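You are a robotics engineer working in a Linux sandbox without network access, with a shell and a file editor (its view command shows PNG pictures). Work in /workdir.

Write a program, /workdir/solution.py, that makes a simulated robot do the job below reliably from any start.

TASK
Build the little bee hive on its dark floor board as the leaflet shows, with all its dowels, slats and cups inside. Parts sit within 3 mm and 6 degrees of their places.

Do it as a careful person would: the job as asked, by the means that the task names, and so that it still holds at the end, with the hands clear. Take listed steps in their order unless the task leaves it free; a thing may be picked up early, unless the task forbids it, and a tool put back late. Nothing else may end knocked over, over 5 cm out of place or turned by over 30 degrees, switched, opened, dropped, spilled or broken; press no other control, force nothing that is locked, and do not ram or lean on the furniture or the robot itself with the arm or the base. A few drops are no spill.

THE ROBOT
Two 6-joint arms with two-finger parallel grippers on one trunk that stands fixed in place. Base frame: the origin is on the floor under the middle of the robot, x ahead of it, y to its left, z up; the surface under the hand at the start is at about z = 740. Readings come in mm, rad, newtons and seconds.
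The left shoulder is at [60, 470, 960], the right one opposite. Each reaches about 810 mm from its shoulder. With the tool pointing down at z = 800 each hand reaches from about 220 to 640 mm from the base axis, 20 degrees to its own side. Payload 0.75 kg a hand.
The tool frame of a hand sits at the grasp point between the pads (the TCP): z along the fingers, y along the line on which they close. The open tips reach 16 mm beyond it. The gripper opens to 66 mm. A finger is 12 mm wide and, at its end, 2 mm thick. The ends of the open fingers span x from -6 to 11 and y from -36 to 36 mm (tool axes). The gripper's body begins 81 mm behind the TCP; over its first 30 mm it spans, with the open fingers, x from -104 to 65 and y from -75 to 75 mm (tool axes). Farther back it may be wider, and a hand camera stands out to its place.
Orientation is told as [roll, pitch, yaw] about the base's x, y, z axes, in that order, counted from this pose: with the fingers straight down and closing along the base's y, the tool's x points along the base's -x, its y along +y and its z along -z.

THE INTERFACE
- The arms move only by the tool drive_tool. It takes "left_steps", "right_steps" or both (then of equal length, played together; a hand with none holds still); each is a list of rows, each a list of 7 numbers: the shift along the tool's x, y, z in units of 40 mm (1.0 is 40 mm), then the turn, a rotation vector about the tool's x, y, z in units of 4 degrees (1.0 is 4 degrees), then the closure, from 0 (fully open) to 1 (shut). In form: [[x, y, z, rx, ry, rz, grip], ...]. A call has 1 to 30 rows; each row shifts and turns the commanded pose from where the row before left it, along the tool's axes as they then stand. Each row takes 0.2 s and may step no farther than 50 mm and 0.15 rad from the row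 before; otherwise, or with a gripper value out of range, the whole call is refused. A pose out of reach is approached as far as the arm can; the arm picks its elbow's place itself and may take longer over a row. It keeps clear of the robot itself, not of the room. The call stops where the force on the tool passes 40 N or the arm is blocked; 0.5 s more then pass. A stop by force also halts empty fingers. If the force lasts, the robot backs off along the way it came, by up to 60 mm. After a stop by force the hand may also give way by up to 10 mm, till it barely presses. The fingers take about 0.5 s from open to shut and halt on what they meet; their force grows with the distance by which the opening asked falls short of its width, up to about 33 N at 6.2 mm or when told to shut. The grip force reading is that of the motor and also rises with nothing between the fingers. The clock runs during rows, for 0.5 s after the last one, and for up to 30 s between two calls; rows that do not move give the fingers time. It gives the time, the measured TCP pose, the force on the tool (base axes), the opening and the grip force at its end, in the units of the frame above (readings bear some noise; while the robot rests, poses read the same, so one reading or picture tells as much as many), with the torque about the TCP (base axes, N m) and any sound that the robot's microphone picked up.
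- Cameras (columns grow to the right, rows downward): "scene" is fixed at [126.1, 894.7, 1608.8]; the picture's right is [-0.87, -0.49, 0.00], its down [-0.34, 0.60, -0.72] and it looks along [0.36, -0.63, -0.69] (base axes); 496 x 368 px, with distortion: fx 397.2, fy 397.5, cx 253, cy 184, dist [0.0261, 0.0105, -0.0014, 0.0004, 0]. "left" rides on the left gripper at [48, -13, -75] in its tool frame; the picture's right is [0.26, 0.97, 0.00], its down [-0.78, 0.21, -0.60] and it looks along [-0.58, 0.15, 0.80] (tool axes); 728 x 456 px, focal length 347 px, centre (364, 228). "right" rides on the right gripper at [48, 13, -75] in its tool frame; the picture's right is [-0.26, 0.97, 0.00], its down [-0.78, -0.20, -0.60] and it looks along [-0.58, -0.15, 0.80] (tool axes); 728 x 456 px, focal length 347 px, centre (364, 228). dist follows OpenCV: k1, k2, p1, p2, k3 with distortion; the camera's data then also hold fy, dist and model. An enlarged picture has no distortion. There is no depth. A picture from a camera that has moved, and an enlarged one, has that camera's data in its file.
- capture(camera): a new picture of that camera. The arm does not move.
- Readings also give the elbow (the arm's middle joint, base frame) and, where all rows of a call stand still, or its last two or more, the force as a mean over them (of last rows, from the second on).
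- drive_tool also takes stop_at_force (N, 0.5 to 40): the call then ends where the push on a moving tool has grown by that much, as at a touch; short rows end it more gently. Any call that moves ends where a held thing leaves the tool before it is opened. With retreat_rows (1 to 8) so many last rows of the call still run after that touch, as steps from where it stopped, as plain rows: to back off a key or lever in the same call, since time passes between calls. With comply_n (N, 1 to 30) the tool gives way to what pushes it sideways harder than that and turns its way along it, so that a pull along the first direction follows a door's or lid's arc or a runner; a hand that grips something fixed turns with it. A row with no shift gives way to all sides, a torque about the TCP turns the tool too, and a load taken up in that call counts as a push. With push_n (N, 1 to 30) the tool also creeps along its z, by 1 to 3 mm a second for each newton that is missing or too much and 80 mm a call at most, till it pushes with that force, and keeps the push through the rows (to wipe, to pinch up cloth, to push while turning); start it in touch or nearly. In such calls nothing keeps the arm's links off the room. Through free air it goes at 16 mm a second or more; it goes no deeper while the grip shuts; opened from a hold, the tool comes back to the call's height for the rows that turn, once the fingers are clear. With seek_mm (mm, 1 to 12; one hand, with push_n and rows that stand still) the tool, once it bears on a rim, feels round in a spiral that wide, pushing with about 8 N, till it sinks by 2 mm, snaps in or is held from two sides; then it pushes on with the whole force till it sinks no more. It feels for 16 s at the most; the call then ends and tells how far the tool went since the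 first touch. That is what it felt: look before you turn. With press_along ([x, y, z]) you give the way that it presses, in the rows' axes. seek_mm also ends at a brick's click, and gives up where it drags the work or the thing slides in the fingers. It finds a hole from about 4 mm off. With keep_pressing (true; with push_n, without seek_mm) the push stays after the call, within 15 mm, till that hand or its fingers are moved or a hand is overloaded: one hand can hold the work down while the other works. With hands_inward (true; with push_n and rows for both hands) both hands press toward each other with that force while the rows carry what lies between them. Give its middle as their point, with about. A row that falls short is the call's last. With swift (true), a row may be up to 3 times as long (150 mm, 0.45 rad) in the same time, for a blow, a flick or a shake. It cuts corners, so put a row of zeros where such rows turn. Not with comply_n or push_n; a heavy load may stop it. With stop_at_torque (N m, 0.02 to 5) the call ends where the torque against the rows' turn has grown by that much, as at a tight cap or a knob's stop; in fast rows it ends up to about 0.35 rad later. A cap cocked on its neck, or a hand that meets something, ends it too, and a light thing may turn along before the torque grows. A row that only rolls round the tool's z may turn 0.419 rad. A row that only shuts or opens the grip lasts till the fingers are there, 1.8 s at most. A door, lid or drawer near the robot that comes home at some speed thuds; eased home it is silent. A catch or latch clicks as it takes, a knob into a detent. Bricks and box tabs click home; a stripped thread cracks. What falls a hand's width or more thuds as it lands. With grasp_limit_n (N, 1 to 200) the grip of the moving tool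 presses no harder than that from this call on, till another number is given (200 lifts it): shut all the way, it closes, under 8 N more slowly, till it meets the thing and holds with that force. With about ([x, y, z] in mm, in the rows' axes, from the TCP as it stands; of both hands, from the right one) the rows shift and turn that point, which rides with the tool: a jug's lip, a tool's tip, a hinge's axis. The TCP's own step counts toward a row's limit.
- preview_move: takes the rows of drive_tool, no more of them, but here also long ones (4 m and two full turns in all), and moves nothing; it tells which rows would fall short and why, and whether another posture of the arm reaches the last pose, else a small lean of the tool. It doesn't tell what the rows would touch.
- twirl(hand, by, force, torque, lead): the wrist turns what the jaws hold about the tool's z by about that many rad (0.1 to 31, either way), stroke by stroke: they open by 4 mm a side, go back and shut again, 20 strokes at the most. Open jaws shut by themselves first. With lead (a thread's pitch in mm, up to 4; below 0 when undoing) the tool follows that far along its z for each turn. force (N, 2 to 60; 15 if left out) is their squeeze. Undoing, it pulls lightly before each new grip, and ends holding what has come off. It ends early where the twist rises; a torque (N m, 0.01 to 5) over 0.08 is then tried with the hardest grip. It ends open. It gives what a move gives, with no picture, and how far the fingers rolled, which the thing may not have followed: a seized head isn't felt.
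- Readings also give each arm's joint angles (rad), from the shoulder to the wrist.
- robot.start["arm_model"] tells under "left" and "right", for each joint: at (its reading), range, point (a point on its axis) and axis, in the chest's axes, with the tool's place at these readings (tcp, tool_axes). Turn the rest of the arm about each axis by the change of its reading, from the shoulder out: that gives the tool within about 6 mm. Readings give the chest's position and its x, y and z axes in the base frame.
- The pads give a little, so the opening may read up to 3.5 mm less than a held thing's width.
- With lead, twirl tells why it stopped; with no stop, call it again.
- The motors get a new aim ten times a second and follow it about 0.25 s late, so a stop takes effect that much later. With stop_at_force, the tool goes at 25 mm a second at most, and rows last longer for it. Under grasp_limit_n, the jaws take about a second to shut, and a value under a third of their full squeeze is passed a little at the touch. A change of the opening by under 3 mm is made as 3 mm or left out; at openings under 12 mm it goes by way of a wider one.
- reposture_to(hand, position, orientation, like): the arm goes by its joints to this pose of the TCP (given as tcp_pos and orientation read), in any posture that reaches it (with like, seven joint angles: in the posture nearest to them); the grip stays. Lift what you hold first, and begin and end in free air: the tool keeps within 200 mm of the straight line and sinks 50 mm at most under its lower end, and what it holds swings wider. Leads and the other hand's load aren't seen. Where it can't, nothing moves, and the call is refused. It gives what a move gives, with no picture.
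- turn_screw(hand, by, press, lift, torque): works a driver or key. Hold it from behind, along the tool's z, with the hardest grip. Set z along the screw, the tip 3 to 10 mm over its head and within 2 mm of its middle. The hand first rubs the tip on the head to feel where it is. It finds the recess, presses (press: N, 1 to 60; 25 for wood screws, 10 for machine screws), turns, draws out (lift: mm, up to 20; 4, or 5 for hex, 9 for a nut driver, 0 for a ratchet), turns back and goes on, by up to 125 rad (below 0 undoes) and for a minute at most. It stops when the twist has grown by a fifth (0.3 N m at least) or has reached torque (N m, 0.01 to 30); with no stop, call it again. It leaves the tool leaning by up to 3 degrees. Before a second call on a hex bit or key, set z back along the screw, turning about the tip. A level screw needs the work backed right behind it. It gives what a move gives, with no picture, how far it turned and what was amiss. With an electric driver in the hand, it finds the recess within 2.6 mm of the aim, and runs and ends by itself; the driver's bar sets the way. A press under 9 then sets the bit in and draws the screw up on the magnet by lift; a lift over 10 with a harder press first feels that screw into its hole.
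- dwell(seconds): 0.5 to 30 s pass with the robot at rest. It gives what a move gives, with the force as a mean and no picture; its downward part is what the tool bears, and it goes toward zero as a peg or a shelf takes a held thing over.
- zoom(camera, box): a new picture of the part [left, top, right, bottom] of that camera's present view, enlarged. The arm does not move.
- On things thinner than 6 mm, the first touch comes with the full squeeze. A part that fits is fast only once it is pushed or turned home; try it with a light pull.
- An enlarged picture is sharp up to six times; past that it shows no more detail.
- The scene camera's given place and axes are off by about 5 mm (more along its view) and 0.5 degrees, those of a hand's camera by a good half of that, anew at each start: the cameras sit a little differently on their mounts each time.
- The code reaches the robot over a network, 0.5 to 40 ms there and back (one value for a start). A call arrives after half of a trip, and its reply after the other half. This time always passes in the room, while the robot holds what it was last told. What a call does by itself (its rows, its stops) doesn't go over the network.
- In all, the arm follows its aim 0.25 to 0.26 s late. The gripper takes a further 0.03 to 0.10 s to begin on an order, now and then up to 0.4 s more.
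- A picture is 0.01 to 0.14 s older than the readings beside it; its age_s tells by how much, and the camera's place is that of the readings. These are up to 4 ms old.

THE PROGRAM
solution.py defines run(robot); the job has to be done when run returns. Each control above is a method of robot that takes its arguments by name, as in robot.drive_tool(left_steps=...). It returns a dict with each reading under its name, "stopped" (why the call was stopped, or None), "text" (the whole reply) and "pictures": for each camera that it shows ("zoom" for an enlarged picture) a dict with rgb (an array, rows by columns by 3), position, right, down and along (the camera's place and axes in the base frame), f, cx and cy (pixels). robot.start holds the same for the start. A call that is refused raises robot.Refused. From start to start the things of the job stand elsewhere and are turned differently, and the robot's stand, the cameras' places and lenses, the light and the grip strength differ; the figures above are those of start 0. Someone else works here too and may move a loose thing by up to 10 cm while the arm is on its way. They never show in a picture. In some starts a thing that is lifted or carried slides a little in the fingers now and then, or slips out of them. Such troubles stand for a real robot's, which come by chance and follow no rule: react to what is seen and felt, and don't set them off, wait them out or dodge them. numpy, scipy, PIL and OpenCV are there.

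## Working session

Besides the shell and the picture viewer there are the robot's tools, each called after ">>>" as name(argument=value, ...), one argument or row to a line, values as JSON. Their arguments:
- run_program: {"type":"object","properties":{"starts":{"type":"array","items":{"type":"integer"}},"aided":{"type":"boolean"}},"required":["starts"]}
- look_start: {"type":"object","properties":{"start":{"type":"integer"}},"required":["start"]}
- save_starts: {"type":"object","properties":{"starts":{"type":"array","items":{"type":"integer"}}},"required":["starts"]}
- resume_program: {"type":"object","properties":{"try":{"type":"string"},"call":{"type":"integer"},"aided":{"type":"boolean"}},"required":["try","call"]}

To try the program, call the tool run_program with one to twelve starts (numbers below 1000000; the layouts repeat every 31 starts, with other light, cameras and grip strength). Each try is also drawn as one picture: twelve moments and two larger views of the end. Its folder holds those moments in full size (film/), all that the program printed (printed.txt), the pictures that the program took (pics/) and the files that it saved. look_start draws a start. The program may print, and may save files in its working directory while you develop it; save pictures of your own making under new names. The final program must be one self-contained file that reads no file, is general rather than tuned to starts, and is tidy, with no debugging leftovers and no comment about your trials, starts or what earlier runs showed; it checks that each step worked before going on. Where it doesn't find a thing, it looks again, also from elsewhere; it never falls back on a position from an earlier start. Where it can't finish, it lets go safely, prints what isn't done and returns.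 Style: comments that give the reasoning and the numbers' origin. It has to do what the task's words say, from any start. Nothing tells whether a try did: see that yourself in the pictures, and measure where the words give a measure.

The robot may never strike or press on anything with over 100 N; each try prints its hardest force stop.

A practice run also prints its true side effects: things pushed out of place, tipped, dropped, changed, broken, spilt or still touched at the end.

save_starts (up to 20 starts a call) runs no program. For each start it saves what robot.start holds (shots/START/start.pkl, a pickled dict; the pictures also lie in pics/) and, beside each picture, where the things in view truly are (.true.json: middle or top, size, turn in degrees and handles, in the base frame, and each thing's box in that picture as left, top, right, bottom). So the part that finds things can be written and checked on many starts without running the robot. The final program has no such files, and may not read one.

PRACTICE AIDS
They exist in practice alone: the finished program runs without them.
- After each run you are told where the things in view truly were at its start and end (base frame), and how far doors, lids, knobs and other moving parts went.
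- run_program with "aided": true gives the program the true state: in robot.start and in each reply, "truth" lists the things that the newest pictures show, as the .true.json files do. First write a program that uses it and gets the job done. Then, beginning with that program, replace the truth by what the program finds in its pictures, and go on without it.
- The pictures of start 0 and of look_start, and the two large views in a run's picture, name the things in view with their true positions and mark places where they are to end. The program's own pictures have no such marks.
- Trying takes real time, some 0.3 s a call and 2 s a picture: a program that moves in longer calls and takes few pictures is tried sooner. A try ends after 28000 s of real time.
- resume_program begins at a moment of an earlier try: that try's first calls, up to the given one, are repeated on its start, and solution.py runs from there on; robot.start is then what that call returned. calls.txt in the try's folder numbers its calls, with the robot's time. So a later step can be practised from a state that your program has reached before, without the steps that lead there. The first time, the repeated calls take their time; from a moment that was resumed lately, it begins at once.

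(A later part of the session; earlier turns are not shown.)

```bash
cd /workdir && cat src/a_base.py src/b_belief.py src/c_shapes.py
```

```text
"""Builds the little bee hive in the order of its leaflet.

The arms are soft and their readings are some degrees off, so everything is done by sight.  Every
picture is matched with the edges of the known parts; that corrects one joint estimate of the
arms' errors, the cameras' mounts and the parts' places.  A planner picks the hand and the grasp
for each part, and hands it on by way of the table where one grasp can't do both ends.

Units are mm, rad and N.  A pose is a 4 x 4 matrix, in the base frame unless said otherwise.
"""
import itertools

import cv2
import numpy as np
from scipy.spatial import ConvexHull
from scipy.spatial.transform import Rotation

cv2.setNumThreads(1)
inv, norm, rad = np.linalg.inv, np.linalg.norm, np.radians

TABLE = 740.0                       # height of the table, from the task
UP = np.array([0.0, 0.0, 1.0])
SIDE = {"left": -1, "right": 1}     # the left arm is the mirror image of the right one


class Trouble(Exception):
    """A step didn't work; the text says how."""


# ---------------------------------------------------------------------------------------------
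# Poses.  A twist is six numbers: a shift and a rotation vector.
# ---------------------------------------------------------------------------------------------

def rot(axis, angle):
    """Rotation about the x, y or z axis (0, 1, 2); the angle may be an array."""
    angle = np.asarray(angle, float)
    i, j = (axis + 1) % 3, (axis + 2) % 3
    R = np.zeros(angle.shape + (3, 3))
    R[..., axis, axis] = 1
    R[..., i, i] = R[..., j, j] = np.cos(angle)
    R[..., j, i] = np.sin(angle)
    R[..., i, j] = -R[..., j, i]
    return R


def pose(R=np.eye(3), p=(0, 0, 0)):
    R, p = np.asarray(R, float), np.asarray(p, float)
    T = np.zeros(np.broadcast_shapes(R.shape[:-2], p.shape[:-1]) + (4, 4))
    T[..., :3, :3], T[..., :3, 3], T[..., 3, 3] = R, p, 1
    return T


def shift(x=0.0, y=0.0, z=0.0):
    return pose(p=np.stack(np.broadcast_arrays(x, y, z), -1))


def turn(axis, angle):
    return pose(rot(axis, angle))


def upright(x, y, z, yaw=0.0):
    return shift(x, y, z) @ turn(2, yaw)


def yaw_of(T):
    return np.arctan2(T[..., 1, 0] - T[..., 0, 1], T[..., 0, 0] + T[..., 1, 1])


def lean_of(T):
    return np.arccos(np.clip(T[..., 2, 2], -1, 1))


def apply(T, points):
    return np.asarray(points, float) @ np.swapaxes(T[..., :3, :3], -1, -2) + (
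        T[:3, 3] if T.ndim == 2 else T[..., None, :3, 3])


def twist(x):
    x = np.asarray(x, float)
    return pose(cv2.Rodrigues(x[3:].copy())[0], x[:3])


def between(A, B):
    """The shift and the rotation vector, in base axes, that take pose A to pose B."""
    return np.r_[B[:3, 3] - A[:3, 3], Rotation.from_matrix(B[:3, :3] @ A[:3, :3].T).as_rotvec()]


def untwist(T):
    return between(np.eye(4), T)


def moved(T, x):
    """T shifted, and turned about its own origin, by the twist x in base axes."""
    return pose(twist(x)[:3, :3] @ T[:3, :3], T[:3, 3] + x[:3])


def adjoint(T):
    """Takes a small twist in the frame T to the same motion in the frame that T is given in."""
    R = T[:3, :3]
    return np.block([[R, np.cross(T[:3, 3], R, axis=0)], [np.zeros((3, 3)), R]])


def spread(shift_mm, turn_deg):
    """Six standard deviations; each argument is one number or one for each of x, y, z."""
    return np.r_[np.broadcast_to(shift_mm, 3), rad(np.broadcast_to(turn_deg, 3))].astype(float)


# ---------------------------------------------------------------------------------------------
# What is known: a tree of frames whose errors share one covariance (a Kalman filter)
# ---------------------------------------------------------------------------------------------

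class Belief:
    def __init__(self):
        self.frames, self.P = [], np.zeros((0, 0))

    def add(self, frame, sigma):
        n = len(self.P)
        self.frames.append(frame)
        self.P = np.pad(self.P, (0, 6))
        self.P[n:, n:] = np.diag(sigma ** 2)
        return slice(n, n + 6)

    def save(self):
        return self.P.copy(), [(frame, frame.parent, frame.local) for frame in self.frames]

    def restore(self, saved):
        self.P, self.frames = saved[0].copy(), [entry[0] for entry in saved[1]]
        for frame, frame.parent, frame.local in saved[1]:
            pass

    def correct(self, step, gained):
        for frame in self.frames:
            frame.local = frame.stepped(step)
        self.P = self.P - gained
        self.P = (self.P + self.P.T) / 2

    def jacobian(self, frame, reference, about):
        """How the errors move the frame against the reference, as a twist in the frame about."""
        J = frame.jacobian() - (reference.jacobian() if reference else 0)
        return adjoint(inv(about)) @ J

    def doubt(self, frame, reference, about):
        J = self.jacobian(frame, reference, about)
        return np.sqrt(np.maximum(((J @ self.P) * J).sum(1), 0))

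    def tie(self, frame, reference, about, miss, sigma):
        """Takes in that the frame lies off its estimate by the twist miss, within sigma."""
        known = np.isfinite(sigma)
        J = self.jacobian(frame, reference, about)[known]
        gain = self.P @ J.T @ inv(J @ self.P @ J.T + np.diag(sigma[known] ** 2))
        self.correct(gain @ miss[known], gain @ J @ self.P)

    def loosen(self, frame, sigma, about=None):
        """Allows that the frame has moved by so much (in the frame about, else its own)."""
        L = np.diag(sigma) if about is None else adjoint(inv(frame.T) @ about) * sigma
        self.P[frame.index, frame.index] += L @ L.T

    def fade(self, frame, keep, sigma):
        """Keeps only a share of what is known of a frame that is sigma off its parent."""
        frame.local = twist(keep * untwist(frame.local))
        self.P[frame.index] *= keep
        self.P[:, frame.index] *= keep
        self.loosen(frame, sigma * np.sqrt(1 - keep ** 2))

    def attach(self, frame, parent):
        """From now on the frame rides with this parent (None: the room)."""
        T = frame.T
        J = self.jacobian(frame, parent, T)
        self.P[frame.index] = J @ self.P
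        self.P[:, frame.index] = self.P @ J.T
        frame.parent, frame.local = parent, inv(parent.T) @ T if parent else T

    def put(self, frame, parent, local, sigma):
        """Forgets where the frame was and takes it to be at local on the parent."""
        self.fade(frame, 0, sigma)
        frame.parent, frame.local = parent, local


class Frame:
    """A pose on its parent; its error is a twist in its own axes."""

    def __init__(self, belief, parent, local, sigma):
        self.belief, self.parent, self.local = belief, parent, local
        self.index = belief.add(self, sigma)

    @property
    def T(self):
        return self.pose()

    def stepped(self, step):
        return self.local if step is None else self.local @ twist(step[self.index])

    def on_parent(self, step):
        return self.stepped(step)

    def pose(self, step=None):
        """The pose, if the errors of all frames were as in step."""
        return self.parent.pose(step) @ self.on_parent(step) if self.parent else self.on_parent(step)

    def own_jacobian(self):
        return adjoint(self.T)

    def jacobian(self):
        J = self.parent.jacobian() if self.parent else np.zeros((6, len(self.belief.P)))
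        J[:, self.index] = self.own_jacobian()
        return J


# ---------------------------------------------------------------------------------------------
# The parts.  Each part's frame is as it sits in the finished hive: the origin is under its
# middle, x points to the back, z up.  Sizes were measured in enlarged pictures.
# ---------------------------------------------------------------------------------------------

# Colours as log(red / green), log(blue / green) and log brightness, each less that of the grey
# table: the mean and the spread that they show in pictures.
PAINTS = dict(
    wood=((0.26, -0.30, 0.0), (0.07, 0.06, 0.35)), dark=((0.28, -0.20, -0.18), (0.06, 0.07, 0.35)),
    pale=((0.12, -0.24, 0.15), (0.06, 0.07, 0.35)), bamboo=((0.0, -0.37, 0.2), (0.08, 0.12, 0.35)),
    blue=((-0.5, 0.47, -0.4), (0.2, 0.17, 0.6)), yellow=((0.15, -1.05, -0.25), (0.1, 0.35, 0.6)),
    white=((-0.02, 0.04, 0.1), (0.06, 0.06, 0.4)), green=((-0.57, -0.34, -0.25), (0.15, 0.15, 0.6)),
    red=((0.9, -0.11, -0.55), (0.22, 0.15, 0.6)), orange=((0.5, -0.9, -0.55), (0.15, 0.33, 0.7)),
    brown=((0.33, -0.11, -0.5), (0.07, 0.07, 0.35)), paper=((-0.02, 0.04, 0.45), (0.06, 0.06, 0.2)))


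def grid(x0, x1, y0, y1, z0, z1, pitch):
    """Points that fill a block, a face or a line, at most pitch apart."""
    axes = [np.linspace(a, b, int(np.ceil(abs(b - a) / pitch)) + 1) for a, b in ((x0, x1), (y0, y1), (z0, z1))]
    return np.stack(np.meshgrid(*axes), -1).reshape(-1, 3)


def square(x, y, z, pitch):
    """Points on the level outline of a rectangle that reaches x and y from the middle."""
    return np.vstack([grid(*sides, z, z, pitch) for k in (-1, 1)
                      for sides in ((-x, x, k * y, k * y), (k * x, k * x, -y, y))])


def ring(r, z, count):
    a = np.arange(count) * 2 * np.pi / count
    return np.c_[r * np.cos(a), r * np.sin(a), z + 0 * a]


class Shape:
    """A part's sharp edges (as points 1 mm apart), its colours and its bulk (blocks and barrels)."""

    def __init__(self):
        self.points, self.tangents = np.zeros((0, 3)), np.zeros((0, 3))
        self.marks = np.zeros(0, bool)      # edges that tell the part's front from its other sides
        self.small = np.zeros(0, bool)      # holes, notches and the like
        self.blocks, self.barrels = np.zeros((0, 2, 3)), []
        self.pieces = []                    # the corners of each block and barrel
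        self.cloud = np.zeros((0, 3))       # points all over the underside
        self.skin = []                      # paint, points, their normal or None, weight

    def paint(self, name, points, normal=None, weight=1.0):
        """Points of this colour; with a weight below 0, points beside the part that aren't."""
        self.skin.append((name, points, normal, weight))
        return self

    def add(self, points, tangents, mark):
        self.points = np.vstack([self.points, points])
        self.tangents = np.vstack([self.tangents, np.broadcast_to(tangents, points.shape)])
        self.marks = np.r_[self.marks, np.full(len(points), mark)]
        self.small = np.r_[self.small, np.full(len(points), len(points) < 50)]
        return self

    def line(self, a, b, mark=False):
        a, b = np.array(a, float), np.array(b, float)
        length = norm(b - a)
        along = np.arange(1.0, length - 0.9)            # corners are rounded: leave them out
        return self.add(a + along[:, None] * (b - a) / length, (b - a) / length, mark)

    def outline(self, corners, mark=False):
        for a, b in zip(corners, corners[1:] + corners[:1]):
            self.line(a, b, mark)
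        return self

    def rect(self, x0, x1, y0, y1, z, mark=False):
        return self.outline([(x0, y0, z), (x1, y0, z), (x1, y1, z), (x0, y1, z)], mark)

    def circle(self, centre, r, mark=False, axis=2):
        out = np.roll(ring(1, 0, max(int(2 * np.pi * r), 48)), axis - 2, axis=1)
        return self.add(centre + r * out, np.cross(np.eye(3)[axis], out), mark)

    def wires(self, x0, x1, y0, y1, z0, z1, mark=False):
        for x, y in itertools.product((x0, x1), (y0, y1)):
            self.line((x, y, z0), (x, y, z1), mark)
        return self.rect(x0, x1, y0, y1, z0, mark).rect(x0, x1, y0, y1, z1, mark)

    def bulk(self, x0, x1, y0, y1, z0, z1):
        self.blocks = np.concatenate([self.blocks, [np.sort([(x0, y0, z0), (x1, y1, z1)], 0)]])
        self.pieces.append(grid(x0, x1, y0, y1, z0, z1, 1000))
        self.cloud = np.vstack([self.cloud, grid(x0, x1, y0, y1, z0, z0, 12)])
        return self

    def block(self, *sides, mark=False):
        return self.bulk(*sides).wires(*sides, mark=mark)

    def barrel(self, r, z0, z1):
        self.barrels.append((r, z0, z1))
        self.pieces.append(np.vstack([ring(r, z0, 12), ring(r, z1, 12)]))
        self.cloud = np.vstack([self.cloud, ring(r, z0, 8)])
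        return self

    def edges(self, eye):
        """Points and tangents of all edges, with the outlines of round things as seen from eye."""
        points, tangents = [self.points], [self.tangents]
        for r, z0, z1 in self.barrels:
            z = np.arange(z0 + 0.5, z1, 0.7)
            half = np.arccos(min(r / max(norm(eye[:2]), 1e-6), 1))
            for a in np.arctan2(eye[1], eye[0]) + np.array([-half, half]):
                points.append(np.c_[r * np.cos(a) + 0 * z, r * np.sin(a) + 0 * z, z])
                tangents.append(np.tile(UP, (len(z), 1)))
        extra = (0, sum(map(len, points[1:])))
        return (np.vstack(points), np.vstack(tangents), np.pad(self.marks, extra),
                np.pad(self.small, extra, constant_values=True))

    def hides(self, points, eye, slack=0.35):
        """Which points have this shape between them and the eye (all in the shape's frame)."""
        ray = eye - points
        ray[np.abs(ray) < 1e-9] = 1e-9
        hidden = np.zeros(len(points), bool)
        if len(self.blocks):
            sides = self.blocks + np.array([slack, -slack])[:, None]
            t = (sides[:, :, None] - points) / ray
            enter, leave = t.min(1).max(-1), t.max(1).min(-1)
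            hidden |= (np.maximum(enter, 0) < np.minimum(leave, 1)).any(0)
        for r, z0, z1 in self.barrels:
            t = np.clip((np.array([[z0 + slack], [z1 - slack]]) - points[:, 2]) / ray[:, 2], 0, 1)
            nearest = -(points[:, :2] * ray[:, :2]).sum(1) / (ray[:, :2] ** 2).sum(1)
            nearest = np.clip(nearest, t.min(0), t.max(0))
            hidden |= (t[0] != t[1]) & (norm(points[:, :2] + nearest[:, None] * ray[:, :2], axis=1) < r - slack)
        return hidden


FLOOR_H, NEST_H, BROOD_H, HONEY_H = 30.0, 60.0, 50.0, 45.0
HOLES, HOLE_R = [(-45, 70), (-45, -70)], 5.4        # for the dowels, alike on all three levels
NOTCHES = (36, 0, -36)                              # for the slats, in the nest box
CUP_SEATS, HONEY_FLOOR = [(-12, 27), (-12, -27)], 12.0
LID_PLUG, LID_TOP = 6.0, 22.0


def box_shape(height, colour, notches=()):
    """A frame, 160 mm square, of 20 mm walls."""
    s = Shape().wires(-80, 80, -80, 80, 0, height)
    s.paint("wood", square(73, 73, height, 18)).paint("wood", square(88, 88, height, 22), weight=-0.6)
    for k in (-1, 1):
        s.bulk(60 * k, 80 * k, -80, 80, 0, height).bulk(-80, 80, 60 * k, 80 * k, 0, height)
        s.paint(colour, grid(80 * k, 80 * k, -66, 66, 12, height - 12, 40), (k, 0, 0), 0.5)
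        s.paint(colour, grid(-66, 66, 80 * k, 80 * k, 12, height - 12, 40), (0, k, 0), 0.5)
    wall = [(60, 60)]
    for y in notches:
        wall += [(60, y + 6.5), (70.7, y + 6.5), (70.7, y - 6.5), (60, y - 6.5)]
    wall.append((60, -60))
    return s.outline([(k * x, k * y, height) for k in (1, -1) for x, y in wall])


def make_shapes():
    floor = Shape().block(-110, 95, -100, 100, 0, FLOOR_H)
    nest = box_shape(NEST_H, "blue", NOTCHES).rect(-60, 60, -60, 60, 0).circle((-80, 0, 21.6), 4.5, True, axis=0)
    brood = box_shape(BROOD_H, "yellow").rect(-60, 60, -60, 60, 0)
    for shape, top in ((floor, FLOOR_H), (nest, NEST_H), (brood, BROOD_H)):
        for x, y in HOLES:
            shape.circle((x, y, top), HOLE_R, mark=True)
    honey = box_shape(HONEY_H, "white").bulk(-60, 60, -60, 60, 0, HONEY_FLOOR).rect(42.5, 52, -45, 45, HONEY_FLOOR, True)
    for x, y in CUP_SEATS:
        honey.circle((x, y, HONEY_FLOOR), 15, mark=True)
    lid = Shape().block(-80, 80, -80, 80, LID_PLUG, LID_TOP).bulk(-60, 60, -60, 60, 0, LID_PLUG)
    lid.circle((0, 0, LID_TOP), 7.5)
    tray = Shape().block(-40, 40, -90, 90, 0, 18).rect(-2.7, 2.7, -74.5, -34.5, 18, mark=True)
    rest = Shape()
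    for k in (-1, 1):
        nest.block(-90, -86, k * 13.7, k * 26.3, 0, 30, mark=True).bulk(-86, -80, k * 20.5, k * 26.3, 0, 30)
        lid.block(k * 41.5, k * 58.5, -69.5, 69.5, LID_TOP, 39, mark=True)
        rest.block(k * 40, k * 50, -60, 60, 0, 12)
        for y in (-0.5, 35, 70.5):
            tray.circle((k * 20, y, 18), HOLE_R, mark=True)
    plate = Shape().block(-2.5, 2.5, -20, 20, 0, 50).bulk(-17.5, -2.5, -4, 4, 14, 22)
    plate.circle((-17.5, 0, 18), 5, mark=True, axis=0).circle((-2.5, 0, 18), 5, mark=True, axis=0)
    dowel = Shape().barrel(5, 3, 27).circle((0, 0, 30), 3.3).circle((0, 0, 0), 3.3)
    cup = Shape().barrel(14, 0, 26).circle((0, 0, 0), 14).circle((0, 0, 26), 14).circle((0, 0, 26), 12)
    bung = Shape().barrel(7, 0, 14).barrel(12, 15, 26).circle((0, 0, 0), 7)
    bung.circle((0, 0, 15), 11.8).circle((0, 0, 27), 11.3)
    slat = Shape().block(-70, 70, -6, 6, 0, 8)
    leaflet = Shape().outline([(0, -212.5, 0), (0, 212.5, 0), (142, 212.5, 265), (142, -212.5, 265)])
    for x in range(0, 142, 8):
        leaflet.bulk(x, 200, -212, 212, x * 1.87, (x + 8) * 1.87)
    for colour, sides in (("green", (14, 32, -160, -122)), ("paper", (3, 3, -205, 205)),
                          ("paper", (136, 136, -205, 40)), ("paper", (10, 130, 208, 208))):
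        leaflet.paint(colour, grid(*sides, 0, 0, 14) @ [[1, 0, 1.87], [0, 1, 0], [0, 0, 0]], (-0.88, 0, 0.47))
    for shape, colour, inside, beside in (
            (floor, "dark", grid(-102, 87, -92, 92, 30, 30, 32), square(112, 110, 15, 28) - [7.5, 0, 0]),
            (lid, "green", grid(-72, 72, -72, 72, 22, 22, 25), square(92, 92, 14, 24)),
            (tray, "pale", grid(-33, 33, -83, 83, 18, 18, 24), square(50, 100, 9, 20)),
            (slat, "bamboo", grid(-65, 65, 0, 0, 7, 7, 10), square(80, 15, 4, 20)),
            (plate, "red", grid(0, 0, -15, 15, 6, 44, 10), square(0, 27, 25, 54)),
            (cup, "orange", np.vstack([ring(10, 10, 6), ring(10, 22, 6)]), ring(28, 13, 8)),
            (bung, "brown", np.vstack([ring(7, 18, 6), ring(7, 26, 6)]), ring(22, 20, 8)),
            (dowel, "pale", grid(0, 0, 0, 0, 5, 27, 4), ring(12, 20, 8))):
        shape.paint(colour, inside).paint(colour, beside, weight=-0.7)
    return dict(floor=floor, nest=nest, brood=brood, honey=honey, lid=lid, plate=plate, dowel=dowel, cup=cup,
                bung=bung, slat=slat, tray=tray, rest=rest, leaflet=leaflet)


SHAPES = make_shapes()


class Part(Frame):
    def __init__(self, belief, kind, parent, local, sigma):
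        super().__init__(belief, parent, local, sigma)
        self.kind, self.shape = kind, SHAPES.get(kind)
        self.built = False              # has been put into the hive



def pieces_of(parts):
    return [apply(T, piece) for part in parts for T in [part.T] for piece in part.shape.pieces]


class Relief:
    """How high things stand, as a map with a pixel to the mm.  The hand always comes from above,
    so where it clears this map it also clears all on its way down."""

    CORNER, SIZE = np.array([0, -900]), np.array([1150, 1950])

    def __init__(self, pieces):
        self.pieces, self.maps = sorted(pieces, key=lambda piece: piece[:, 2].max()), {}

    def height(self, points, margin=0):
        """The highest top within margin mm of each point."""
        if margin not in self.maps:
            image = self.maps[margin] = np.full(self.SIZE[::-1], TABLE, np.float32)
            for piece in self.pieces:
                hull = cv2.convexHull(np.round(piece[:, :2] - self.CORNER).astype(np.int32))
                cv2.fillConvexPoly(image, hull, piece[:, 2].max())
                cv2.polylines(image, [hull], True, piece[:, 2].max(), max(2 * margin, 1))
        ij = np.clip(points[..., :2] - self.CORNER + 0.5, 0, self.SIZE - 1).astype(np.int32)
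        return self.maps[margin][ij[..., 1], ij[..., 0]]

    def headroom(self, T, cloud, margin):
        """For each pose, how far the cloud is above all that lies within margin mm of it."""
        room = [(points[..., 2] - self.height(points, margin)).min(-1)
                for k in range(0, len(T), 500) for points in [apply(T[k:k + 500], cloud)]]
        return np.concatenate(room or [[]])
```

```bash
cd /workdir && cat src/d_vision.py src/e_hunt.py
```

```text
# ---------------------------------------------------------------------------------------------
# Seeing: the edges of the parts' shapes are fitted to the edges in pictures
# ---------------------------------------------------------------------------------------------

class View:
    """A picture without distortion.  Points are given in its camera's axes: right, down, along."""

    def __init__(self, picture, arm):
        self.rgb, self.f, self.arm, self.camera, self.q = picture["rgb"], picture["f"], arm, arm.camera, arm.q
        self.centre = np.array([picture["cx"], picture["cy"]]) - 0.5
        self.size = np.array(self.rgb.shape[1::-1])
        self.smooth = cv2.GaussianBlur(self.rgb.astype(np.float32), (0, 0), 0.8)
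        self.robot = np.zeros(self.rgb.shape[:2], np.uint8)     # where the robot is in the way

    @property
    def T(self):
        """Where the camera was."""
        return self.arm.tool_at(self.q) @ self.camera.local

    def project(self, points):
        depth = np.maximum(points[..., 2], 1e-3)
        return points[..., :2] * (self.f / depth)[..., None] + self.centre, depth

    def onto(self, uv, z):
        """Where the rays through pixels meet the level z, in the base frame."""
        T, xy = self.T, (np.asarray(uv, float) - self.centre) / self.f
        ray = np.concatenate([xy, np.ones(xy.shape[:-1] + (1,))], -1) @ T[:3, :3].T
        return T[:3, 3] + ray * ((z - T[2, 3]) / np.minimum(ray[..., 2], -1e-3))[..., None]

    def free(self, uv, border=3):
        """Which pixels lie in the picture and not behind the robot."""
        inside = ((uv > border) & (uv < self.size - 1 - border)).all(-1)
        ij = np.clip(uv, 0, self.size - 1).astype(int)
        return inside & (self.robot[ij[..., 1], ij[..., 0]] == 0)

    def colours(self, uv):
        flat = uv.reshape(-1, uv.shape[-2], 2).astype(np.float32)
        found = cv2.remap(self.smooth, flat, None, cv2.INTER_LINEAR, borderMode=cv2.BORDER_REPLICATE)
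        return found.reshape(uv.shape[:-1] + (3,))

    def paint_robot(self, points, margin):
        """Marks the convex hull of these points, grown by so many pixels, as robot."""
        uv, depth = self.project(points)
        uv = uv[depth > 5]
        if len(uv) > 2:
            hull = cv2.convexHull(np.clip(uv, -2e4, 2e4).astype(np.int32))
            cv2.fillConvexPoly(self.robot, hull, 1)
            cv2.polylines(self.robot, [hull], True, 1, int(np.clip(2 * margin, 1, 200)))


def contrast(a, b):
    """How much two colours differ, and how bright they are.  A change of hue counts more than one
    of brightness alone, which wood grain and shadows make too."""
    mean = (a + b) / 2 + 20
    step = b - a
    size2 = (mean * mean).sum(-1)
    bright2 = (step * mean).sum(-1) ** 2 / size2
    return np.sqrt(bright2 + 6 * np.maximum((step * step).sum(-1) - bright2, 0)), np.sqrt(size2)


class Edges:
    """The points of a part's edges that a view should show, some pixels apart.

    poses tells where this part and those that may hide it are, in the camera's axes.
    """

    def __init__(self, view, part, poses, step):
        self.view, self.part, T = view, part, poses[part]
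        local, tangent, marks, small = part.shape.edges(inv(T)[:3, 3])
        points, tangent = apply(T, local), tangent @ T[:3, :3].T
        uv, depth = view.project(points)
        way = view.project(points + 0.1 * tangent)[0] - uv
        length = norm(way, axis=1) + 1e-9
        # Small features are sampled twice as closely as long edges.
        run = np.cumsum(np.minimum(10 * length * np.where(small, 2, 1) / step, 1))
        keep = (np.diff(np.floor(run), prepend=0) > 0) & view.free(uv) & (depth > 20)
        keep = np.flatnonzero(keep & (length > 0.015 * view.f / depth))     # not seen end on
        for other, T in poses.items():
            if len(keep):
                back = inv(T)
                keep = keep[~other.shape.hides(apply(back, points[keep]), back[:3, 3])]
        self.local, self.uv, self.marks = local[keep], uv[keep], marks[keep]
        self.way = way[keep] / length[keep, None]
        self.normal = self.way[:, ::-1] * [1, -1]
        self.noise = np.hypot(0.6, 0.15 * view.f / depth[keep])     # blur, and 0.15 mm of rounding

    def search(self, reach):
        """Finds the four clearest steps of colour within reach pixels across each point."""
        offsets = np.arange(-reach - 4, reach + 5, dtype=float)
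        across = self.uv[:, None] + offsets[:, None] * self.normal[:, None]
        profile = sum(self.view.colours(across + k * self.way[:, None]) for k in (-1.5, 0, 1.5)) / 3
        step, level = contrast(profile[:, :-2], profile[:, 2:])
        # A true edge is a sharp peak; grain and shadows are broad slopes.
        sharp = (step[:, 3:-3] - 0.7 * np.minimum(step[:, :-6], step[:, 6:])) / level[:, 3:-3]
        left, mid, right = step[:, 2:-4], step[:, 3:-3], step[:, 4:-2]
        peak = (mid >= left) & (mid > right) & self.view.free(across[:, 4:-4], 1)
        fine = offsets[4:-4] + 0.5 * (right - left) / np.maximum(2 * mid - left - right, 1e-6)
        self.strength = sharp ** 2 / (sharp ** 2 + 0.05 ** 2) * (sharp > 0)
        clear = np.where(peak, self.strength + 0.3 * np.minimum(sharp, 1), 0)
        best = np.argsort(-clear, axis=1)[:, :4]
        self.clear = np.take_along_axis(clear, best, 1)
        self.found = np.where(self.clear > 0, np.take_along_axis(fine, best, 1), 0)

    def offset(self, T):
        """How far across its edge each point has moved if the part stands at T."""
        return ((self.view.project(apply(T, self.local))[0] - self.uv) * self.normal).sum(-1)

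    def slope(self, T):
        """The change of the offsets for a twist of the part in its own axes."""
        uv, depth = self.view.project(apply(T, self.local))
        along = -((uv - self.view.centre) * self.normal).sum(1)
        per_mm = np.c_[self.normal * self.view.f, along] / depth[:, None] @ T[:3, :3]
        return np.c_[per_mm, np.cross(self.local, per_mm)]

    def hits(self):
        """For each point, from 0 to 1, how clearly an edge lies right there."""
        near = np.exp(-0.5 * (self.found / (1.6 * self.noise[:, None])) ** 2)
        return (np.minimum(self.clear, 1) * near).max(1)


class Fit:
    """Finds the errors of the belief that put the parts' edges on those in a view.

    It works on z, the parts' twists against the camera in units of their joint uncertainty.
    The parts in others only hide things.  The belief changes only with accept().
    """

    SHAPE_DOUBT = spread(0.15, 0.1)     # what no picture gets beyond, however many edges it shows

    def __init__(self, view, parts, others=(), guesses=3000):
        self.view, self.parts, self.belief = view, list(parts), view.camera.belief
        self.others = [p for p in others if p not in self.parts]
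        view.arm.suppose(view.q)
        A = np.vstack([self.belief.jacobian(p, view.camera, p.T) for p in self.parts])
        own = np.diag(np.tile(self.SHAPE_DOUBT ** 2, len(self.parts)))
        self.L = np.linalg.cholesky(A @ self.belief.P @ A.T + own)
        self.G, self.own = self.belief.P @ A.T @ inv(self.L).T, own @ inv(self.L).T
        self.z, self.H = np.zeros(len(A)), np.eye(len(A))
        self.look(14)
        if self.edges:
            wide = guesses and max(map(self.doubt, self.edges)) > 2.5
            if wide:
                self.guess(guesses)
            self.refine(0.4 if wide else 1.0)
            self.refine(0.15)
            self.look(6)
        for e in self.edges:
            e.search(3)

    def poses(self, others=()):
        step = self.G @ self.z
        back = inv(self.view.camera.pose(step))
        poses = {p: back @ p.pose(step) for p in [*self.parts, *others]}
        for p, x in zip(self.parts, (self.own @ self.z).reshape(-1, 6)):
            poses[p] = poses[p] @ twist(x)
        return poses

    def look(self, step):
        self.seen = self.poses(self.others)
        self.edges = [e for e in (Edges(self.view, p, self.seen, step) for p in self.parts) if len(e.uv)]

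    def jacobian(self, e, T):
        k = 6 * self.parts.index(e.part)
        return e.slope(T) @ self.L[k:k + 6]

    def doubt(self, e):
        """How many pixels the edges may be off before the fit."""
        return np.percentile(norm(self.jacobian(e, self.seen[e.part]), axis=1), 80)

    def refine(self, scale):
        self.look(6)
        widths = [np.clip(scale * self.doubt(e), 1.5, 12) for e in self.edges]
        for e, width in zip(self.edges, widths):
            e.search(int(2.5 * width + 1))
        for cooling in (1, 1, 0.7, 0.5, 0.35, 0.2, 0.1, 0):
            self.H, g, poses = np.eye(len(self.z)), -self.z, self.poses()
            for e, width in zip(self.edges, widths):
                miss = e.found - e.offset(poses[e.part])[:, None]
                trust = e.clear * np.exp(-0.5 * (miss / np.hypot(cooling * width, 1.3 * e.noise)[:, None]) ** 2)
                trust /= trust.sum(1, keepdims=True) + 0.25
                J = self.jacobian(e, poses[e.part])
                worth = 0.25 / e.noise ** 2         # neighbouring points err alike: four count as one
                self.H += J.T @ (J * (worth * trust.sum(1))[:, None])
                g = g + J.T @ (worth * (trust * miss).sum(1))
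            self.z = self.z + np.linalg.solve(self.H, g)

    def guess(self, count):
        """Starts from the best of many random poses, since edges may be mistaken for others."""
        reach = int(np.clip(3 * max(map(self.doubt, self.edges)), 6, 90))
        J = np.vstack([self.jacobian(e, self.seen[e.part]) for e in self.edges]).astype(np.float32)
        for e in self.edges:
            e.search(reach)
        strength = np.vstack([e.strength for e in self.edges]).astype(np.float32)
        rng, rows = np.random.default_rng(0), np.arange(len(J))
        z = rng.normal(0, 1.2, (count, len(self.z)))
        shown = np.linalg.svd(J, full_matrices=False)
        shown = shown[2][shown[1] > 0.5 * np.sqrt(len(J))]      # the ways that move edges by 0.5 px
        for blur, jitter in ((reach / 12, 0.4), (reach / 20, 0.2), (reach / 40, 0.08), (0, 0)):
            blur, z = max(blur, 0.8), z @ shown.T @ shown
            soft = cv2.GaussianBlur(cv2.dilate(strength, np.ones((1, 1 + 2 * int(blur / 2)))), (0, 1), blur)
            soft -= soft.mean(1, keepdims=True)
            column = np.clip(z.astype(np.float32) @ J.T + reach + 0.5, 0, 2 * reach).astype(int)
            score = soft[rows, column].sum(1) - 0.0013 * len(J) * (z ** 2).sum(1)
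            best = z[np.argsort(-score)[:count // 40]]
            z = np.repeat(best, 20, axis=0)
            z = np.vstack([best, z + rng.normal(0, jitter, z.shape)])
        self.z = best[0]

    def quality(self, part=None, marks=False):
        """The share of expected edge points that were found, and how many were expected."""
        hits = [e.hits()[e.marks] if marks else e.hits() for e in self.edges if part in (None, e.part)]
        hits = np.concatenate(hits or [[]])
        return hits.sum() / max(len(hits), 1), len(hits)

    def accept(self):
        self.belief.correct(self.G @ self.z, self.G @ (np.eye(len(self.z)) - inv(self.H)) @ self.G.T)


# ---------------------------------------------------------------------------------------------
# Finding: colours tell roughly where a part is, and its edges must then bear that out
# ---------------------------------------------------------------------------------------------

def tint(rgb):
    red, green, blue = np.moveaxis(np.log(rgb + 3), -1, 0)
    return np.stack([red - green, blue - green, (red + green + blue) / 3], -1)


class Palette:
    """Tells how much places in a view look like a paint.  The known parts hide what is behind them."""

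    def __init__(self, view, known, rng):
        self.view, self.back = view, inv(view.T)
        self.tops = np.zeros(view.robot.shape, np.uint16)       # the top of the known part in each pixel
        for piece in sorted(pieces_of(known), key=lambda piece: piece[:, 2].max()):
            uv, depth = view.project(apply(self.back, piece))
            if depth.min() > 20:
                cv2.fillConvexPoly(self.tops, cv2.convexHull(np.round(uv).astype(np.int32)), piece[:, 2].max() + 0.5)
        self.pixels = rng.uniform(0, view.size - 1, (20000, 2))
        self.pixels = self.pixels[view.free(self.pixels)]
        # The table is the commonest warm grey; measuring against it takes out the camera's cast.
        tints, self.table = tint(self.at(view.smooth, self.pixels)), np.array([0.13, -0.18, 0])
        for width in (0.12, 0.06, 0.04):
            grey = norm((tints - self.table)[:, :2], axis=1) < width
            if grey.sum() > 50:
                self.table = np.r_[np.median(tints[grey, :2], 0), np.percentile(tints[grey, 2], 65)]

    def at(self, image, uv):
        ij = np.clip(uv + 0.5, 0, self.view.size - 1).astype(int)
        return image[ij[..., 1], ij[..., 0]]

    def likeness(self, paint, uv):
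        mean, width = PAINTS[paint]
        rgb = self.at(self.view.smooth, uv)
        width = width * (1 + 1.5 * (rgb[:, [0, 2, 2]] > 250))       # a clipped colour tells less
        miss2 = (((tint(rgb) - self.table - mean) / width) ** 2).sum(-1)
        return 1 / (1 + (miss2 / 5) ** 2)

    def guesses(self, shape, stances, allowed, count, rng):
        """The best of many poses that put a point of the part's main colour on a pixel of it."""
        paint, points = shape.skin[0][:2]
        uv = self.pixels[self.likeness(paint, self.pixels) > 0.5]
        uv = rng.permutation(np.repeat(uv, 12, axis=0))[:2500]
        T = turn(2, rng.uniform(0, 2 * np.pi, len(uv))) @ rng.choice(stances, len(uv))
        point = apply(T, rng.choice(points, len(uv))[:, None])[:, 0]
        T[:, :2, 3] += (self.view.onto(uv, point[:, 2]) - point)[:, :2]
        T = T[allowed(T)]
        return T[np.argsort(-self.score(shape, T))[:count]]

    def score(self, shape, T):
        """Up to about 1 for poses at which the colours fit, and 0 for those out of view."""
        C, total = self.back @ T, 0
        for paint, local, normal, weight in shape.skin:
            points, height = apply(C, local), T[:, 2, :3] @ local.T + T[:, 2, 3:]
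            uv, depth = self.view.project(points)
            shown = self.view.free(uv) & (depth > 50) & (depth < 900) & (height > self.at(self.tops, uv))
            if normal:
                shown &= (points * (C[:, None, :3, :3] @ normal)).sum(-1) < -0.15 * depth
            like = np.zeros(shown.shape)
            like[shown] = self.likeness(paint, uv[shown]) - (0.3 if weight > 0 else 0)
            total = total + weight / 0.7 * like.mean(1)
        return total


def candidates(shape, stances, palettes, allowed, count, rng):
    """Up to count poses, apart from one another, at which the colours fit best, with their scores."""
    def score(T):
        return np.where(allowed(T), sum(p.score(shape, T) for p in palettes), -1)

    T = np.concatenate([p.guesses(shape, stances, allowed, 100 + 400 // len(palettes), rng) for p in palettes])
    size = np.ptp(np.vstack(shape.pieces)[:, :2], axis=0)
    scores, found = score(T), []
    while len(found) < count and len(T) and scores.max() > 0.15:
        best = T[np.argmax(scores)]
        for step in (1, 0.6, 0.3, 0.15):
            x, y, yaw = step * rng.normal(0, 1, (3, 40)) * np.r_[0.06 * size + 2.5, 0.12][:, None]
            near = pose(p=best[:3, 3]) @ turn(2, yaw_of(best)) @ upright(x, y, 0, yaw - yaw_of(best)) @ pose(best[:3, :3])
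            near[0] = best
            tried = score(near)
            best = near[np.argmax(tried)]
        found.append((tried.max(), best))
        keep = (np.abs(apply(inv(best), T[:, :3, 3])[:, :2]) > 0.3 * size + 12).any(1)
        keep[np.argmax(scores)] = False
        T, scores = T[keep], scores[keep]
    return sorted(found, key=lambda entry: -entry[0])
```

```bash
cd /workdir && cat src/f_arm.py src/g_bench.py
```

```text
# ---------------------------------------------------------------------------------------------
# The arms.  Link lengths and joint ranges are those of robot.start["arm_model"].
# ---------------------------------------------------------------------------------------------

UPPER_ARM, FOREARM, HAND = np.array([59.55, 0, 300]), 300.0, 199.7
DOWN = np.diag([-1.0, 1.0, -1.0])       # the tool's axes with the fingers straight down
# Only one posture is used: elbow up and short of stretched (0.2), wrist bent down.
LOWEST = np.array([-2.2, -1.2, 0.36, -2.6, 0.25, -2.9])
HIGHEST = np.array([2.2, 1.215, 2.6, 2.6, 2.1, 2.9])


def shoulder(hand):
    return shift(60, -470 * SIDE[hand], 960)


def chain(hand, q):
    """The tool's pose on the shoulder, and each joint's axis and a point on it."""
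    s, q = SIDE[hand], np.transpose(q)
    upper = rot(2, s * q[0]) @ rot(1, q[1])
    fore = upper @ rot(1, q[2])
    bent = fore @ rot(2, s * q[3]) @ rot(1, q[4])
    elbow = upper @ UPPER_ARM
    wrist = elbow + FOREARM * fore[..., 2]
    axes = [s * UP + 0 * elbow, upper[..., 1], fore[..., 1], s * fore[..., 2], bent[..., 1], s * bent[..., 2]]
    points = [0 * elbow, 0 * elbow, elbow, wrist, wrist, wrist]
    return pose(bent @ rot(2, s * q[5]), wrist + HAND * bent[..., 2]), np.array(axes), np.array(points)


def joint_jacobian(hand, q):
    """The tool's shift and turn, in base axes, for a turn of each joint."""
    T, axes, points = chain(hand, q)
    return np.c_[np.cross(axes, T[:3, 3] - points), axes].T


def solve(hand, T):
    """The joint angles for tool poses on the shoulder; out of reach, the elbow is stretched."""
    s, upper, kink = SIDE[hand], norm(UPPER_ARM), np.arctan2(UPPER_ARM[0], UPPER_ARM[2])
    w = T[..., :3, 3] - HAND * T[..., :3, 2]
    waist = np.arctan2(w[..., 1], w[..., 0])
    bend = np.arccos(np.clip(((w * w).sum(-1) - upper ** 2 - FOREARM ** 2) / (2 * upper * FOREARM), -1, 1))
    lift = np.arctan2(norm(w[..., :2], axis=-1), w[..., 2]) - kink - np.arctan2(
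        FOREARM * np.sin(bend), upper + FOREARM * np.cos(bend))
    M = np.swapaxes(rot(2, waist) @ rot(1, lift + bend + kink), -1, -2) @ T[..., :3, :3]
    return np.stack([s * waist, lift, bend + kink, s * np.arctan2(M[..., 1, 2], M[..., 0, 2]),
                     np.arccos(np.clip(M[..., 2, 2], -1, 1)), s * np.arctan2(M[..., 2, 1], -M[..., 2, 0])], -1)


def slack(q):
    """How far, in rad, the joints are from the nearest end of the range in use."""
    return np.minimum(q - LOWEST, HIGHEST - q).min(-1)


def pointing(heading, tilt):
    """The tool's axes with the fingers tilted from straight down toward the heading."""
    return rot(2, heading) @ rot(1, -np.asarray(tilt)) @ DOWN


class Links(Frame):
    """The arm from the shoulder to the tool.  Its local is the joints' offsets from their readings."""

    def __init__(self, belief, base, hand):
        # Seen against the parts, the wrist's readings are off by some degrees, the others by under one.
        super().__init__(belief, base, np.zeros(6), rad([0.8, 0.5, 0.6, 3, 3.5, 3.5]))
        self.hand, self.q = hand, None

    def stepped(self, step):
        return self.local if step is None else self.local + step[self.index]

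    def on_parent(self, step):
        return chain(self.hand, self.q + self.stepped(step))[0]

    def own_jacobian(self):
        _, axes, points = chain(self.hand, self.q + self.local)
        return adjoint(self.parent.T) @ np.c_[np.cross(points, axes), axes].T


# The gripper in its tool frame, measured in pictures of it; a finger's y counts from its face.
TIP_X, TIP_Z = 2.9, 16.0                # the middle of a fingertip's edge, which is 9.5 mm long
FINGER = [np.array([(-1.9, 0.2, 16), (7.6, 0.2, 16), (7.6, 2.9, 16), (-1.9, 2.9, 16), (18.5, 4, -36),
                    (18.5, 24, -36), (-20.5, 5, -36), (-20.5, 24, -36)]),
          np.array([(x, y, z) for x, z in ((18, -36), (26, -42), (29.5, -50), (27, -58), (20, -75),
                                           (-20, -36), (-28, -54), (-24, -75)) for y in (4.5, 26)])]
BODY = [np.array(list(itertools.product(*sides)), float) for sides in (
    ((-32, 32), (-76, 76), (-108, -70)),        # the rail
    ((25, 68), (-28, 28), (-92, -66)),          # the camera
    ((-106, -25), (-28, 28), (-145, -95)),      # the housing opposite it
    ((-34, 34), (-34, 34), (-240, -100)))]      # the wrist
FULL_GAP = 66.0


def fingers(gap):
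    return [(piece + [0, gap / 2, 0]) * [1, k, 1] for k in (-1, 1) for piece in FINGER]


def finger_edges(gap):
    s = Shape()
    for k in (-1, 1):
        y = gap / 2 + 0.2
        s.line((-1.9, k * y, 16), (7.6, k * y, 16))
        s.line((-1.9, k * y, 16), (-19.7, k * (y + 4.9), -34))
        s.line((7.6, k * (y + 2.9), 16), (13.9, k * (y + 15.2), -14))
    return s


class Arm:
    """Moves one arm, in terms of where its tool truly is.

    The motors are aimed past the wanted angles by what the joints will lag: the sag under the
    arm's weight, and the friction against the way each joint turns.
    """

    WANDER = spread(0.45, 0.13)         # what the offsets of base and joints leave unexplained

    def __init__(self, robot, belief, hand):
        self.robot, self.belief, self.hand, s = robot, belief, hand, SIDE[hand]
        self.base = Frame(belief, None, shoulder(hand), spread([12, 4, 1.5], [0.3, 0.3, 0]))
        self.links = Links(belief, self.base, hand)
        self.tool = Frame(belief, self.links, np.eye(4), self.WANDER)
        mount = pose(rot(2, rad(90 + 14.85 * s)) @ rot(0, rad(-36.65)), (48.3, 12.6 * s, -74.9))
        self.camera = Frame(belief, self.tool, mount, spread([2, 2, 5], 0.3))
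        self.tips = Part(belief, "fingers", self.tool, np.eye(4), spread(0, 0))
        self.held, self.load, self.grip = None, 0.0, 0.0
        self.learnt = np.zeros((3, 6))      # lag beyond the model: joints at rest, going up, going down
        self.note(robot.start)
        self.aim = chain(hand, self.q)[0]

    @property
    def aligned(self):
        """Whether pictures have told how far the wrist's readings are off."""
        return self.belief.P[self.links.index, self.links.index].diagonal().max() < rad(1) ** 2

    def note(self, reply):
        """Takes in the readings.  The joint angles come in coarse steps, so the pose refines them."""
        h = self.hand
        q = np.delete(reply[h + "_joint angles"], 2)
        read = pose(Rotation.from_euler("xyz", reply[h + "_orientation"]).as_matrix() @ DOWN, reply[h + "_tcp_pos"])
        noise = spread(0.1, 0.05)
        J = joint_jacobian(h, q) / noise[:, None]
        miss = between(shoulder(h) @ chain(h, q)[0], read) / noise
        self.q = q + np.linalg.solve(J.T @ J + np.eye(6) / 0.001 ** 2, J.T @ miss)
        self.gap, self.force = reply[h + "_finger_gap"], np.array(reply[h + "_wrist_force"])
        self.suppose(self.q)

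    def suppose(self, q):
        """Sets the frames to these readings.  What wanders is forgotten over about half a rad."""
        if self.links.q is not None:
            self.belief.fade(self.tool, np.exp(-2 * norm(q - self.links.q)), self.WANDER)
        self.links.q = q

    def joints_for(self, T):
        """The readings at which the tool truly is at T."""
        return solve(self.hand, inv(self.base.T) @ T @ inv(self.tool.local)) - self.links.local

    def tool_at(self, q):
        return self.base.T @ chain(self.hand, q + self.links.local)[0] @ self.tool.local

    def lag(self, q, way):
        """By how much the joints fall behind their aims; way is 1, -1 or 0 (at rest) for each.

        Masses (kg) are those of this kind of arm; stiffness and friction were fitted to readings.
        """
        T, axes, points = chain(self.hand, q)
        masses = [(1, 0.8, 0.68 * points[2]), (2, 0.73, 0.38 * points[2] + 0.62 * points[3]),
                  (5, 0.77, apply(T, (-8, 0, -135)))]
        if self.held:
            masses.append((5, self.load, apply(T @ self.held.local, (0, 0, 20))))
        torque = sum((np.cross(at - points, -9.81e-3 * kg * UP) * axes).sum(1) * (np.arange(6) <= last)
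                     for last, kg, at in masses)
        friction = np.array([0.2, 0.37, 0.35, 0.2, 0.2, 0.35]) + [0, 0.05, 0, 0, 0, 0] * np.abs(torque)
        return rad([0, 0.16, 0.145, 1.15, 1, 1] * torque - way * friction) + self.learnt[way, range(6)]

    def drive(self, aims, **options):
        """Sends the motors through these joint angles, one to a row (0.2 s)."""
        rows = []
        for q in aims:
            goal = chain(self.hand, q)[0]
            step = between(self.aim, goal)
            pieces = int(max(norm(step[:3]) / 48, norm(step[3:]) / 0.145)) + 1      # a row's limits
            for _ in range(pieces):
                before, self.aim = self.aim, moved(self.aim, step / pieces)
                rows.append([*map(float, untwist(inv(before) @ self.aim) / spread(40, 4)), self.grip])
        for k in range(0, len(rows), 30):
            reply = self.robot.drive_tool(**{self.hand + "_steps": rows[k:k + 30]}, **options)
            self.note(reply)
            if reply["stopped"]:
                self.aim = chain(self.hand, self.q - self.lag(self.q, np.zeros(6, int)))[0]
                return reply["stopped"]

    def follow(self, path, free=True, **options):
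        """Moves through these readings, one to a row.  In free air it learns from where it ends."""
        path = np.asarray(path)
        steps = np.diff(path, axis=0, prepend=[self.q])
        ways = np.sign(steps).astype(int) * (np.abs(steps).sum(0) > rad(0.1))
        for k in range(1, len(ways)):
            ways[k] = np.where(ways[k], ways[k], ways[k - 1])
        stopped = self.drive([q - self.lag(q, way) for q, way in zip(path, ways)], **options)
        if free and not stopped:
            turned = np.abs(steps[-3:].sum(0)) > rad(0.4)
            self.learnt[ways[-1], range(6)] += 0.4 * np.clip(self.q - path[-1], -0.01, 0.01) * turned
            self.learnt[0] = self.learnt[1:].mean(0)
        return stopped

    def rows_between(self, a, b, pace):
        """Readings on a straight line from a to b, about pace mm of the hand's way apart, eased."""
        step = joint_jacobian(self.hand, (a + b) / 2) @ (b - a)
        count = int(max(norm(step[:3]), 300 * norm(step[3:]), 200 * np.abs(b - a).max()) / pace) + 1
        s = np.linspace(0, 1, count + 1 + (count > 2))[1:]
        return a + (0.5 * s + 0.25 - 0.25 * np.cos(np.pi * s))[:, None] * (b - a)

    def go(self, T, pace=30, **options):
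        """Moves the tool on a straight line to T."""
        start = self.tool_at(self.q)
        step = between(start, T)
        count = int(max(norm(step[:3]), 300 * norm(step[3:])) / pace) + 1
        path = self.joints_for(np.array([moved(start, step * k / count) for k in range(1, count + 1)]))
        if slack(path).min() < -0.08 or np.abs(path[0] - self.q).max() > 1:
            raise Trouble("the %s arm can't reach there" % self.hand)
        return self.follow(path, **options)

    def polar(self, inward, radius, z, tilt):
        """A tool pose by its angle from straight ahead (degrees, toward the other arm) and its tilt."""
        heading = rad(inward) * SIDE[self.hand]
        return pose(pointing(heading, rad(tilt)), apply(shoulder(self.hand) @ turn(2, heading), (radius, 0, z - 960)))

    def ask_gap(self, gap):
        self.grip = float(np.clip(1 - gap / FULL_GAP, 0, 1))

    def set_grip(self, gap, **options):
        self.ask_gap(gap)
        self.note(self.robot.drive_tool(**{self.hand + "_steps": [[0] * 6 + [self.grip]]}, **options))

    def picture(self, box=None, masked=True):
        """A view from the hand's camera, enlarged if a box is given."""
        if box is None:
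            view = View(self.robot.capture(camera=self.hand)["pictures"][self.hand], self)
        else:
            view = View(self.robot.zoom(camera=self.hand, box=box)["pictures"]["zoom"], self)
        for piece in fingers(self.gap) if masked else ():
            view.paint_robot(apply(inv(self.camera.local), piece), view.f / 110)
        return view

    def find_mount(self):
        """The camera sits some mm off its told place; its own view of the fingers tells how."""
        for gap in (FULL_GAP, 30, 12, FULL_GAP):
            self.set_grip(gap)
            self.tips.shape = finger_edges(self.gap)
            fit = Fit(self.picture(masked=False), [self.tips])
            if fit.quality()[0] > 0.6:
                fit.accept()


# ---------------------------------------------------------------------------------------------
# The bench: both arms, and the things found on the table
# ---------------------------------------------------------------------------------------------

# What there is to find, big things first: they set the arms right and hide less than they show.
THINGS = dict(nest=1, brood=1, lid=1, honey=1, floor=1, tray=1, leaflet=1, slat=3, rest=1, plate=1, cup=2,
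              bung=1, dowel=6)
# Quarter turns that look much the same, and that the marks have to tell apart.
LOOK_ALIKE = dict(nest=(0, 1, 2, 3), brood=(0, 1, 2, 3), honey=(0, 1, 2, 3), floor=(0, 1, 2, 3), lid=(0, 1),
                  tray=(0, 2), plate=(0, 2))
REST_H = 12.0


class Bench:
    def __init__(self, robot):
        self.robot, self.belief, self.parts = robot, Belief(), []
        self.arms = {hand: Arm(robot, self.belief, hand) for hand in SIDE}
        self.rng = np.random.default_rng(1)

    def all(self, kind):
        return [part for part in self.parts if part.kind == kind]

    def relief(self, without=()):
        return Relief(pieces_of(part for part in self.parts if part not in without))

    def evidence(self, part, views, most):
        """Fits the part in the views that show most of it.  Gives the share of its edges that was
        found, and the number of marks found less those missed."""
        def shown(view):
            back = inv(view.T)
            return len(Edges(view, part, {p: back @ p.T for p in [part, *self.parts]}, 6).uv)

        counts = np.array([shown(view) for view in views])
        found, marks = np.zeros(2), 0.0
        for k in np.argsort(-counts)[:most]:
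            if counts[k] >= max(10, 0.15 * counts.max()):
                fit = Fit(views[k], [part], self.parts, 6000)
                (share, n), (mark_share, mark_n) = fit.quality(), fit.quality(marks=True)
                found, marks = found + [share * n, n], marks + (mark_share - 0.5) * mark_n
                if share > 0.55:
                    fit.accept()
        return found[0] / max(found[1], 15), marks

    def confirm(self, kind, T, views, sigma):
        """Takes up a part near T if the edges bear it out."""
        before, best = self.belief.save(), None
        for quarter in LOOK_ALIKE.get(kind, (0,)):
            self.belief.restore(before)
            part = Part(self.belief, kind, None, T @ turn(2, quarter * np.pi / 2), spread(0, 0))
            self.belief.loosen(part, sigma, pose(p=T[:3, 3]))
            share, marks = self.evidence(part, views, 4)
            note("confirm", kind, quarter, T[:2, 3].round(), part.T[:2, 3].round(), round(share, 2), round(marks))
            if share > 0.5 and (best is None or marks > best[0]):
                best = marks, part, self.belief.save()
        self.belief.restore(best[2] if best else before)
        if best:
            self.parts.append(best[1])
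            return best[1]

    def hunt(self, kind, views, wanted):
        """Looks in these views for so many more parts of a kind; gives those that it found."""
        relief, shape, found = self.relief(), SHAPES[kind], []

        def allowed(T):
            reach = np.minimum(*(norm(T[:, :2, 3] - shoulder(hand)[:2, 3], axis=1) for hand in SIDE))
            return (reach < 900) & (T[:, 0, 3] > 150) & (relief.height(T[:, :3, 3], 5) < T[:, 2, 3] + 2)

        stances = [shift(z=TABLE + REST_H * (kind == "slat"))]
        palettes = [Palette(view, self.parts, self.rng) for view in views]
        if kind == "rest":
            slats = np.array([slat.T for slat in self.all("slat")])
            guesses = [(1, upright(*slats[:, :2, 3].mean(0), TABLE, yaw_of(slats[0])))]
        elif views[0].arm.aligned:
            guesses = candidates(shape, stances, palettes, allowed, 2 * wanted + 2, self.rng)
        else:       # as yet the views don't agree with one another: each makes its own guess
            guesses = sorted((guess for p in palettes for guess in candidates(shape, stances, [p], allowed, 1, self.rng)),
                             key=lambda guess: -guess[0])[:4]
        size = np.ptp(shape.cloud[:, :2], axis=0).mean()
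        off = 2 + size / 20 + 15 * (not views[0].arm.aligned)
        for score, T in guesses:
            if len(found) < wanted and (kind == "rest" or score > 0.25 + 0.04 * len(views) * views[0].arm.aligned and allowed(T[None])[0]):
                note("score", round(score, 1))
                part = self.confirm(kind, T, views, spread([off, off, 0.1], [0.1, 0.1, 2 if kind == 'rest' else 6]))
                if part:
                    found.append(part)
                    relief = self.relief()
        return found

    def align(self, views):
        """Sets the arms right by the big parts, in all these views."""
        big = [part for part in self.parts if len(part.shape.points) > 800]
        for view in views if big else ():
            fit = Fit(view, big, self.parts, 6000)
            share, n = fit.quality()
            if share > 0.65 and n > 60:
                fit.accept()

    def find_area(self, views):
        """The table is known to be there between the things on it and up to its front edge, which is
        the nearest line along which all views show a strong change of colour."""
        corners = np.vstack(pieces_of(self.parts))[:, :2]
        front, ys = corners[:, 0].min(), np.percentile(corners[:, 1], (2, 98))
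        lines = grid(front - 200, front + 10, -250, 450, TABLE, TABLE, 5).reshape(141, -1, 3)
        change, seen = 0, 1
        for view in views:
            uv, depth = view.project(apply(inv(view.T), lines))
            shown, colours = view.free(uv) & (depth > 50), view.colours(uv)
            step, level = contrast(colours[:, :-4], colours[:, 4:])
            shown = shown[:, :-4] & shown[:, 4:]
            change, seen = change + (np.minimum(step / level, 0.4) * shown).sum(0), seen + shown.sum(0)
        edge = min(lines[0, 1:-3, 0][change / seen > 0.7 * max(change / seen)].max(), front)
        note("edge", edge, front)
        self.area = ConvexHull(np.vstack([corners, [(edge, y) for y in ys]])).equations
```

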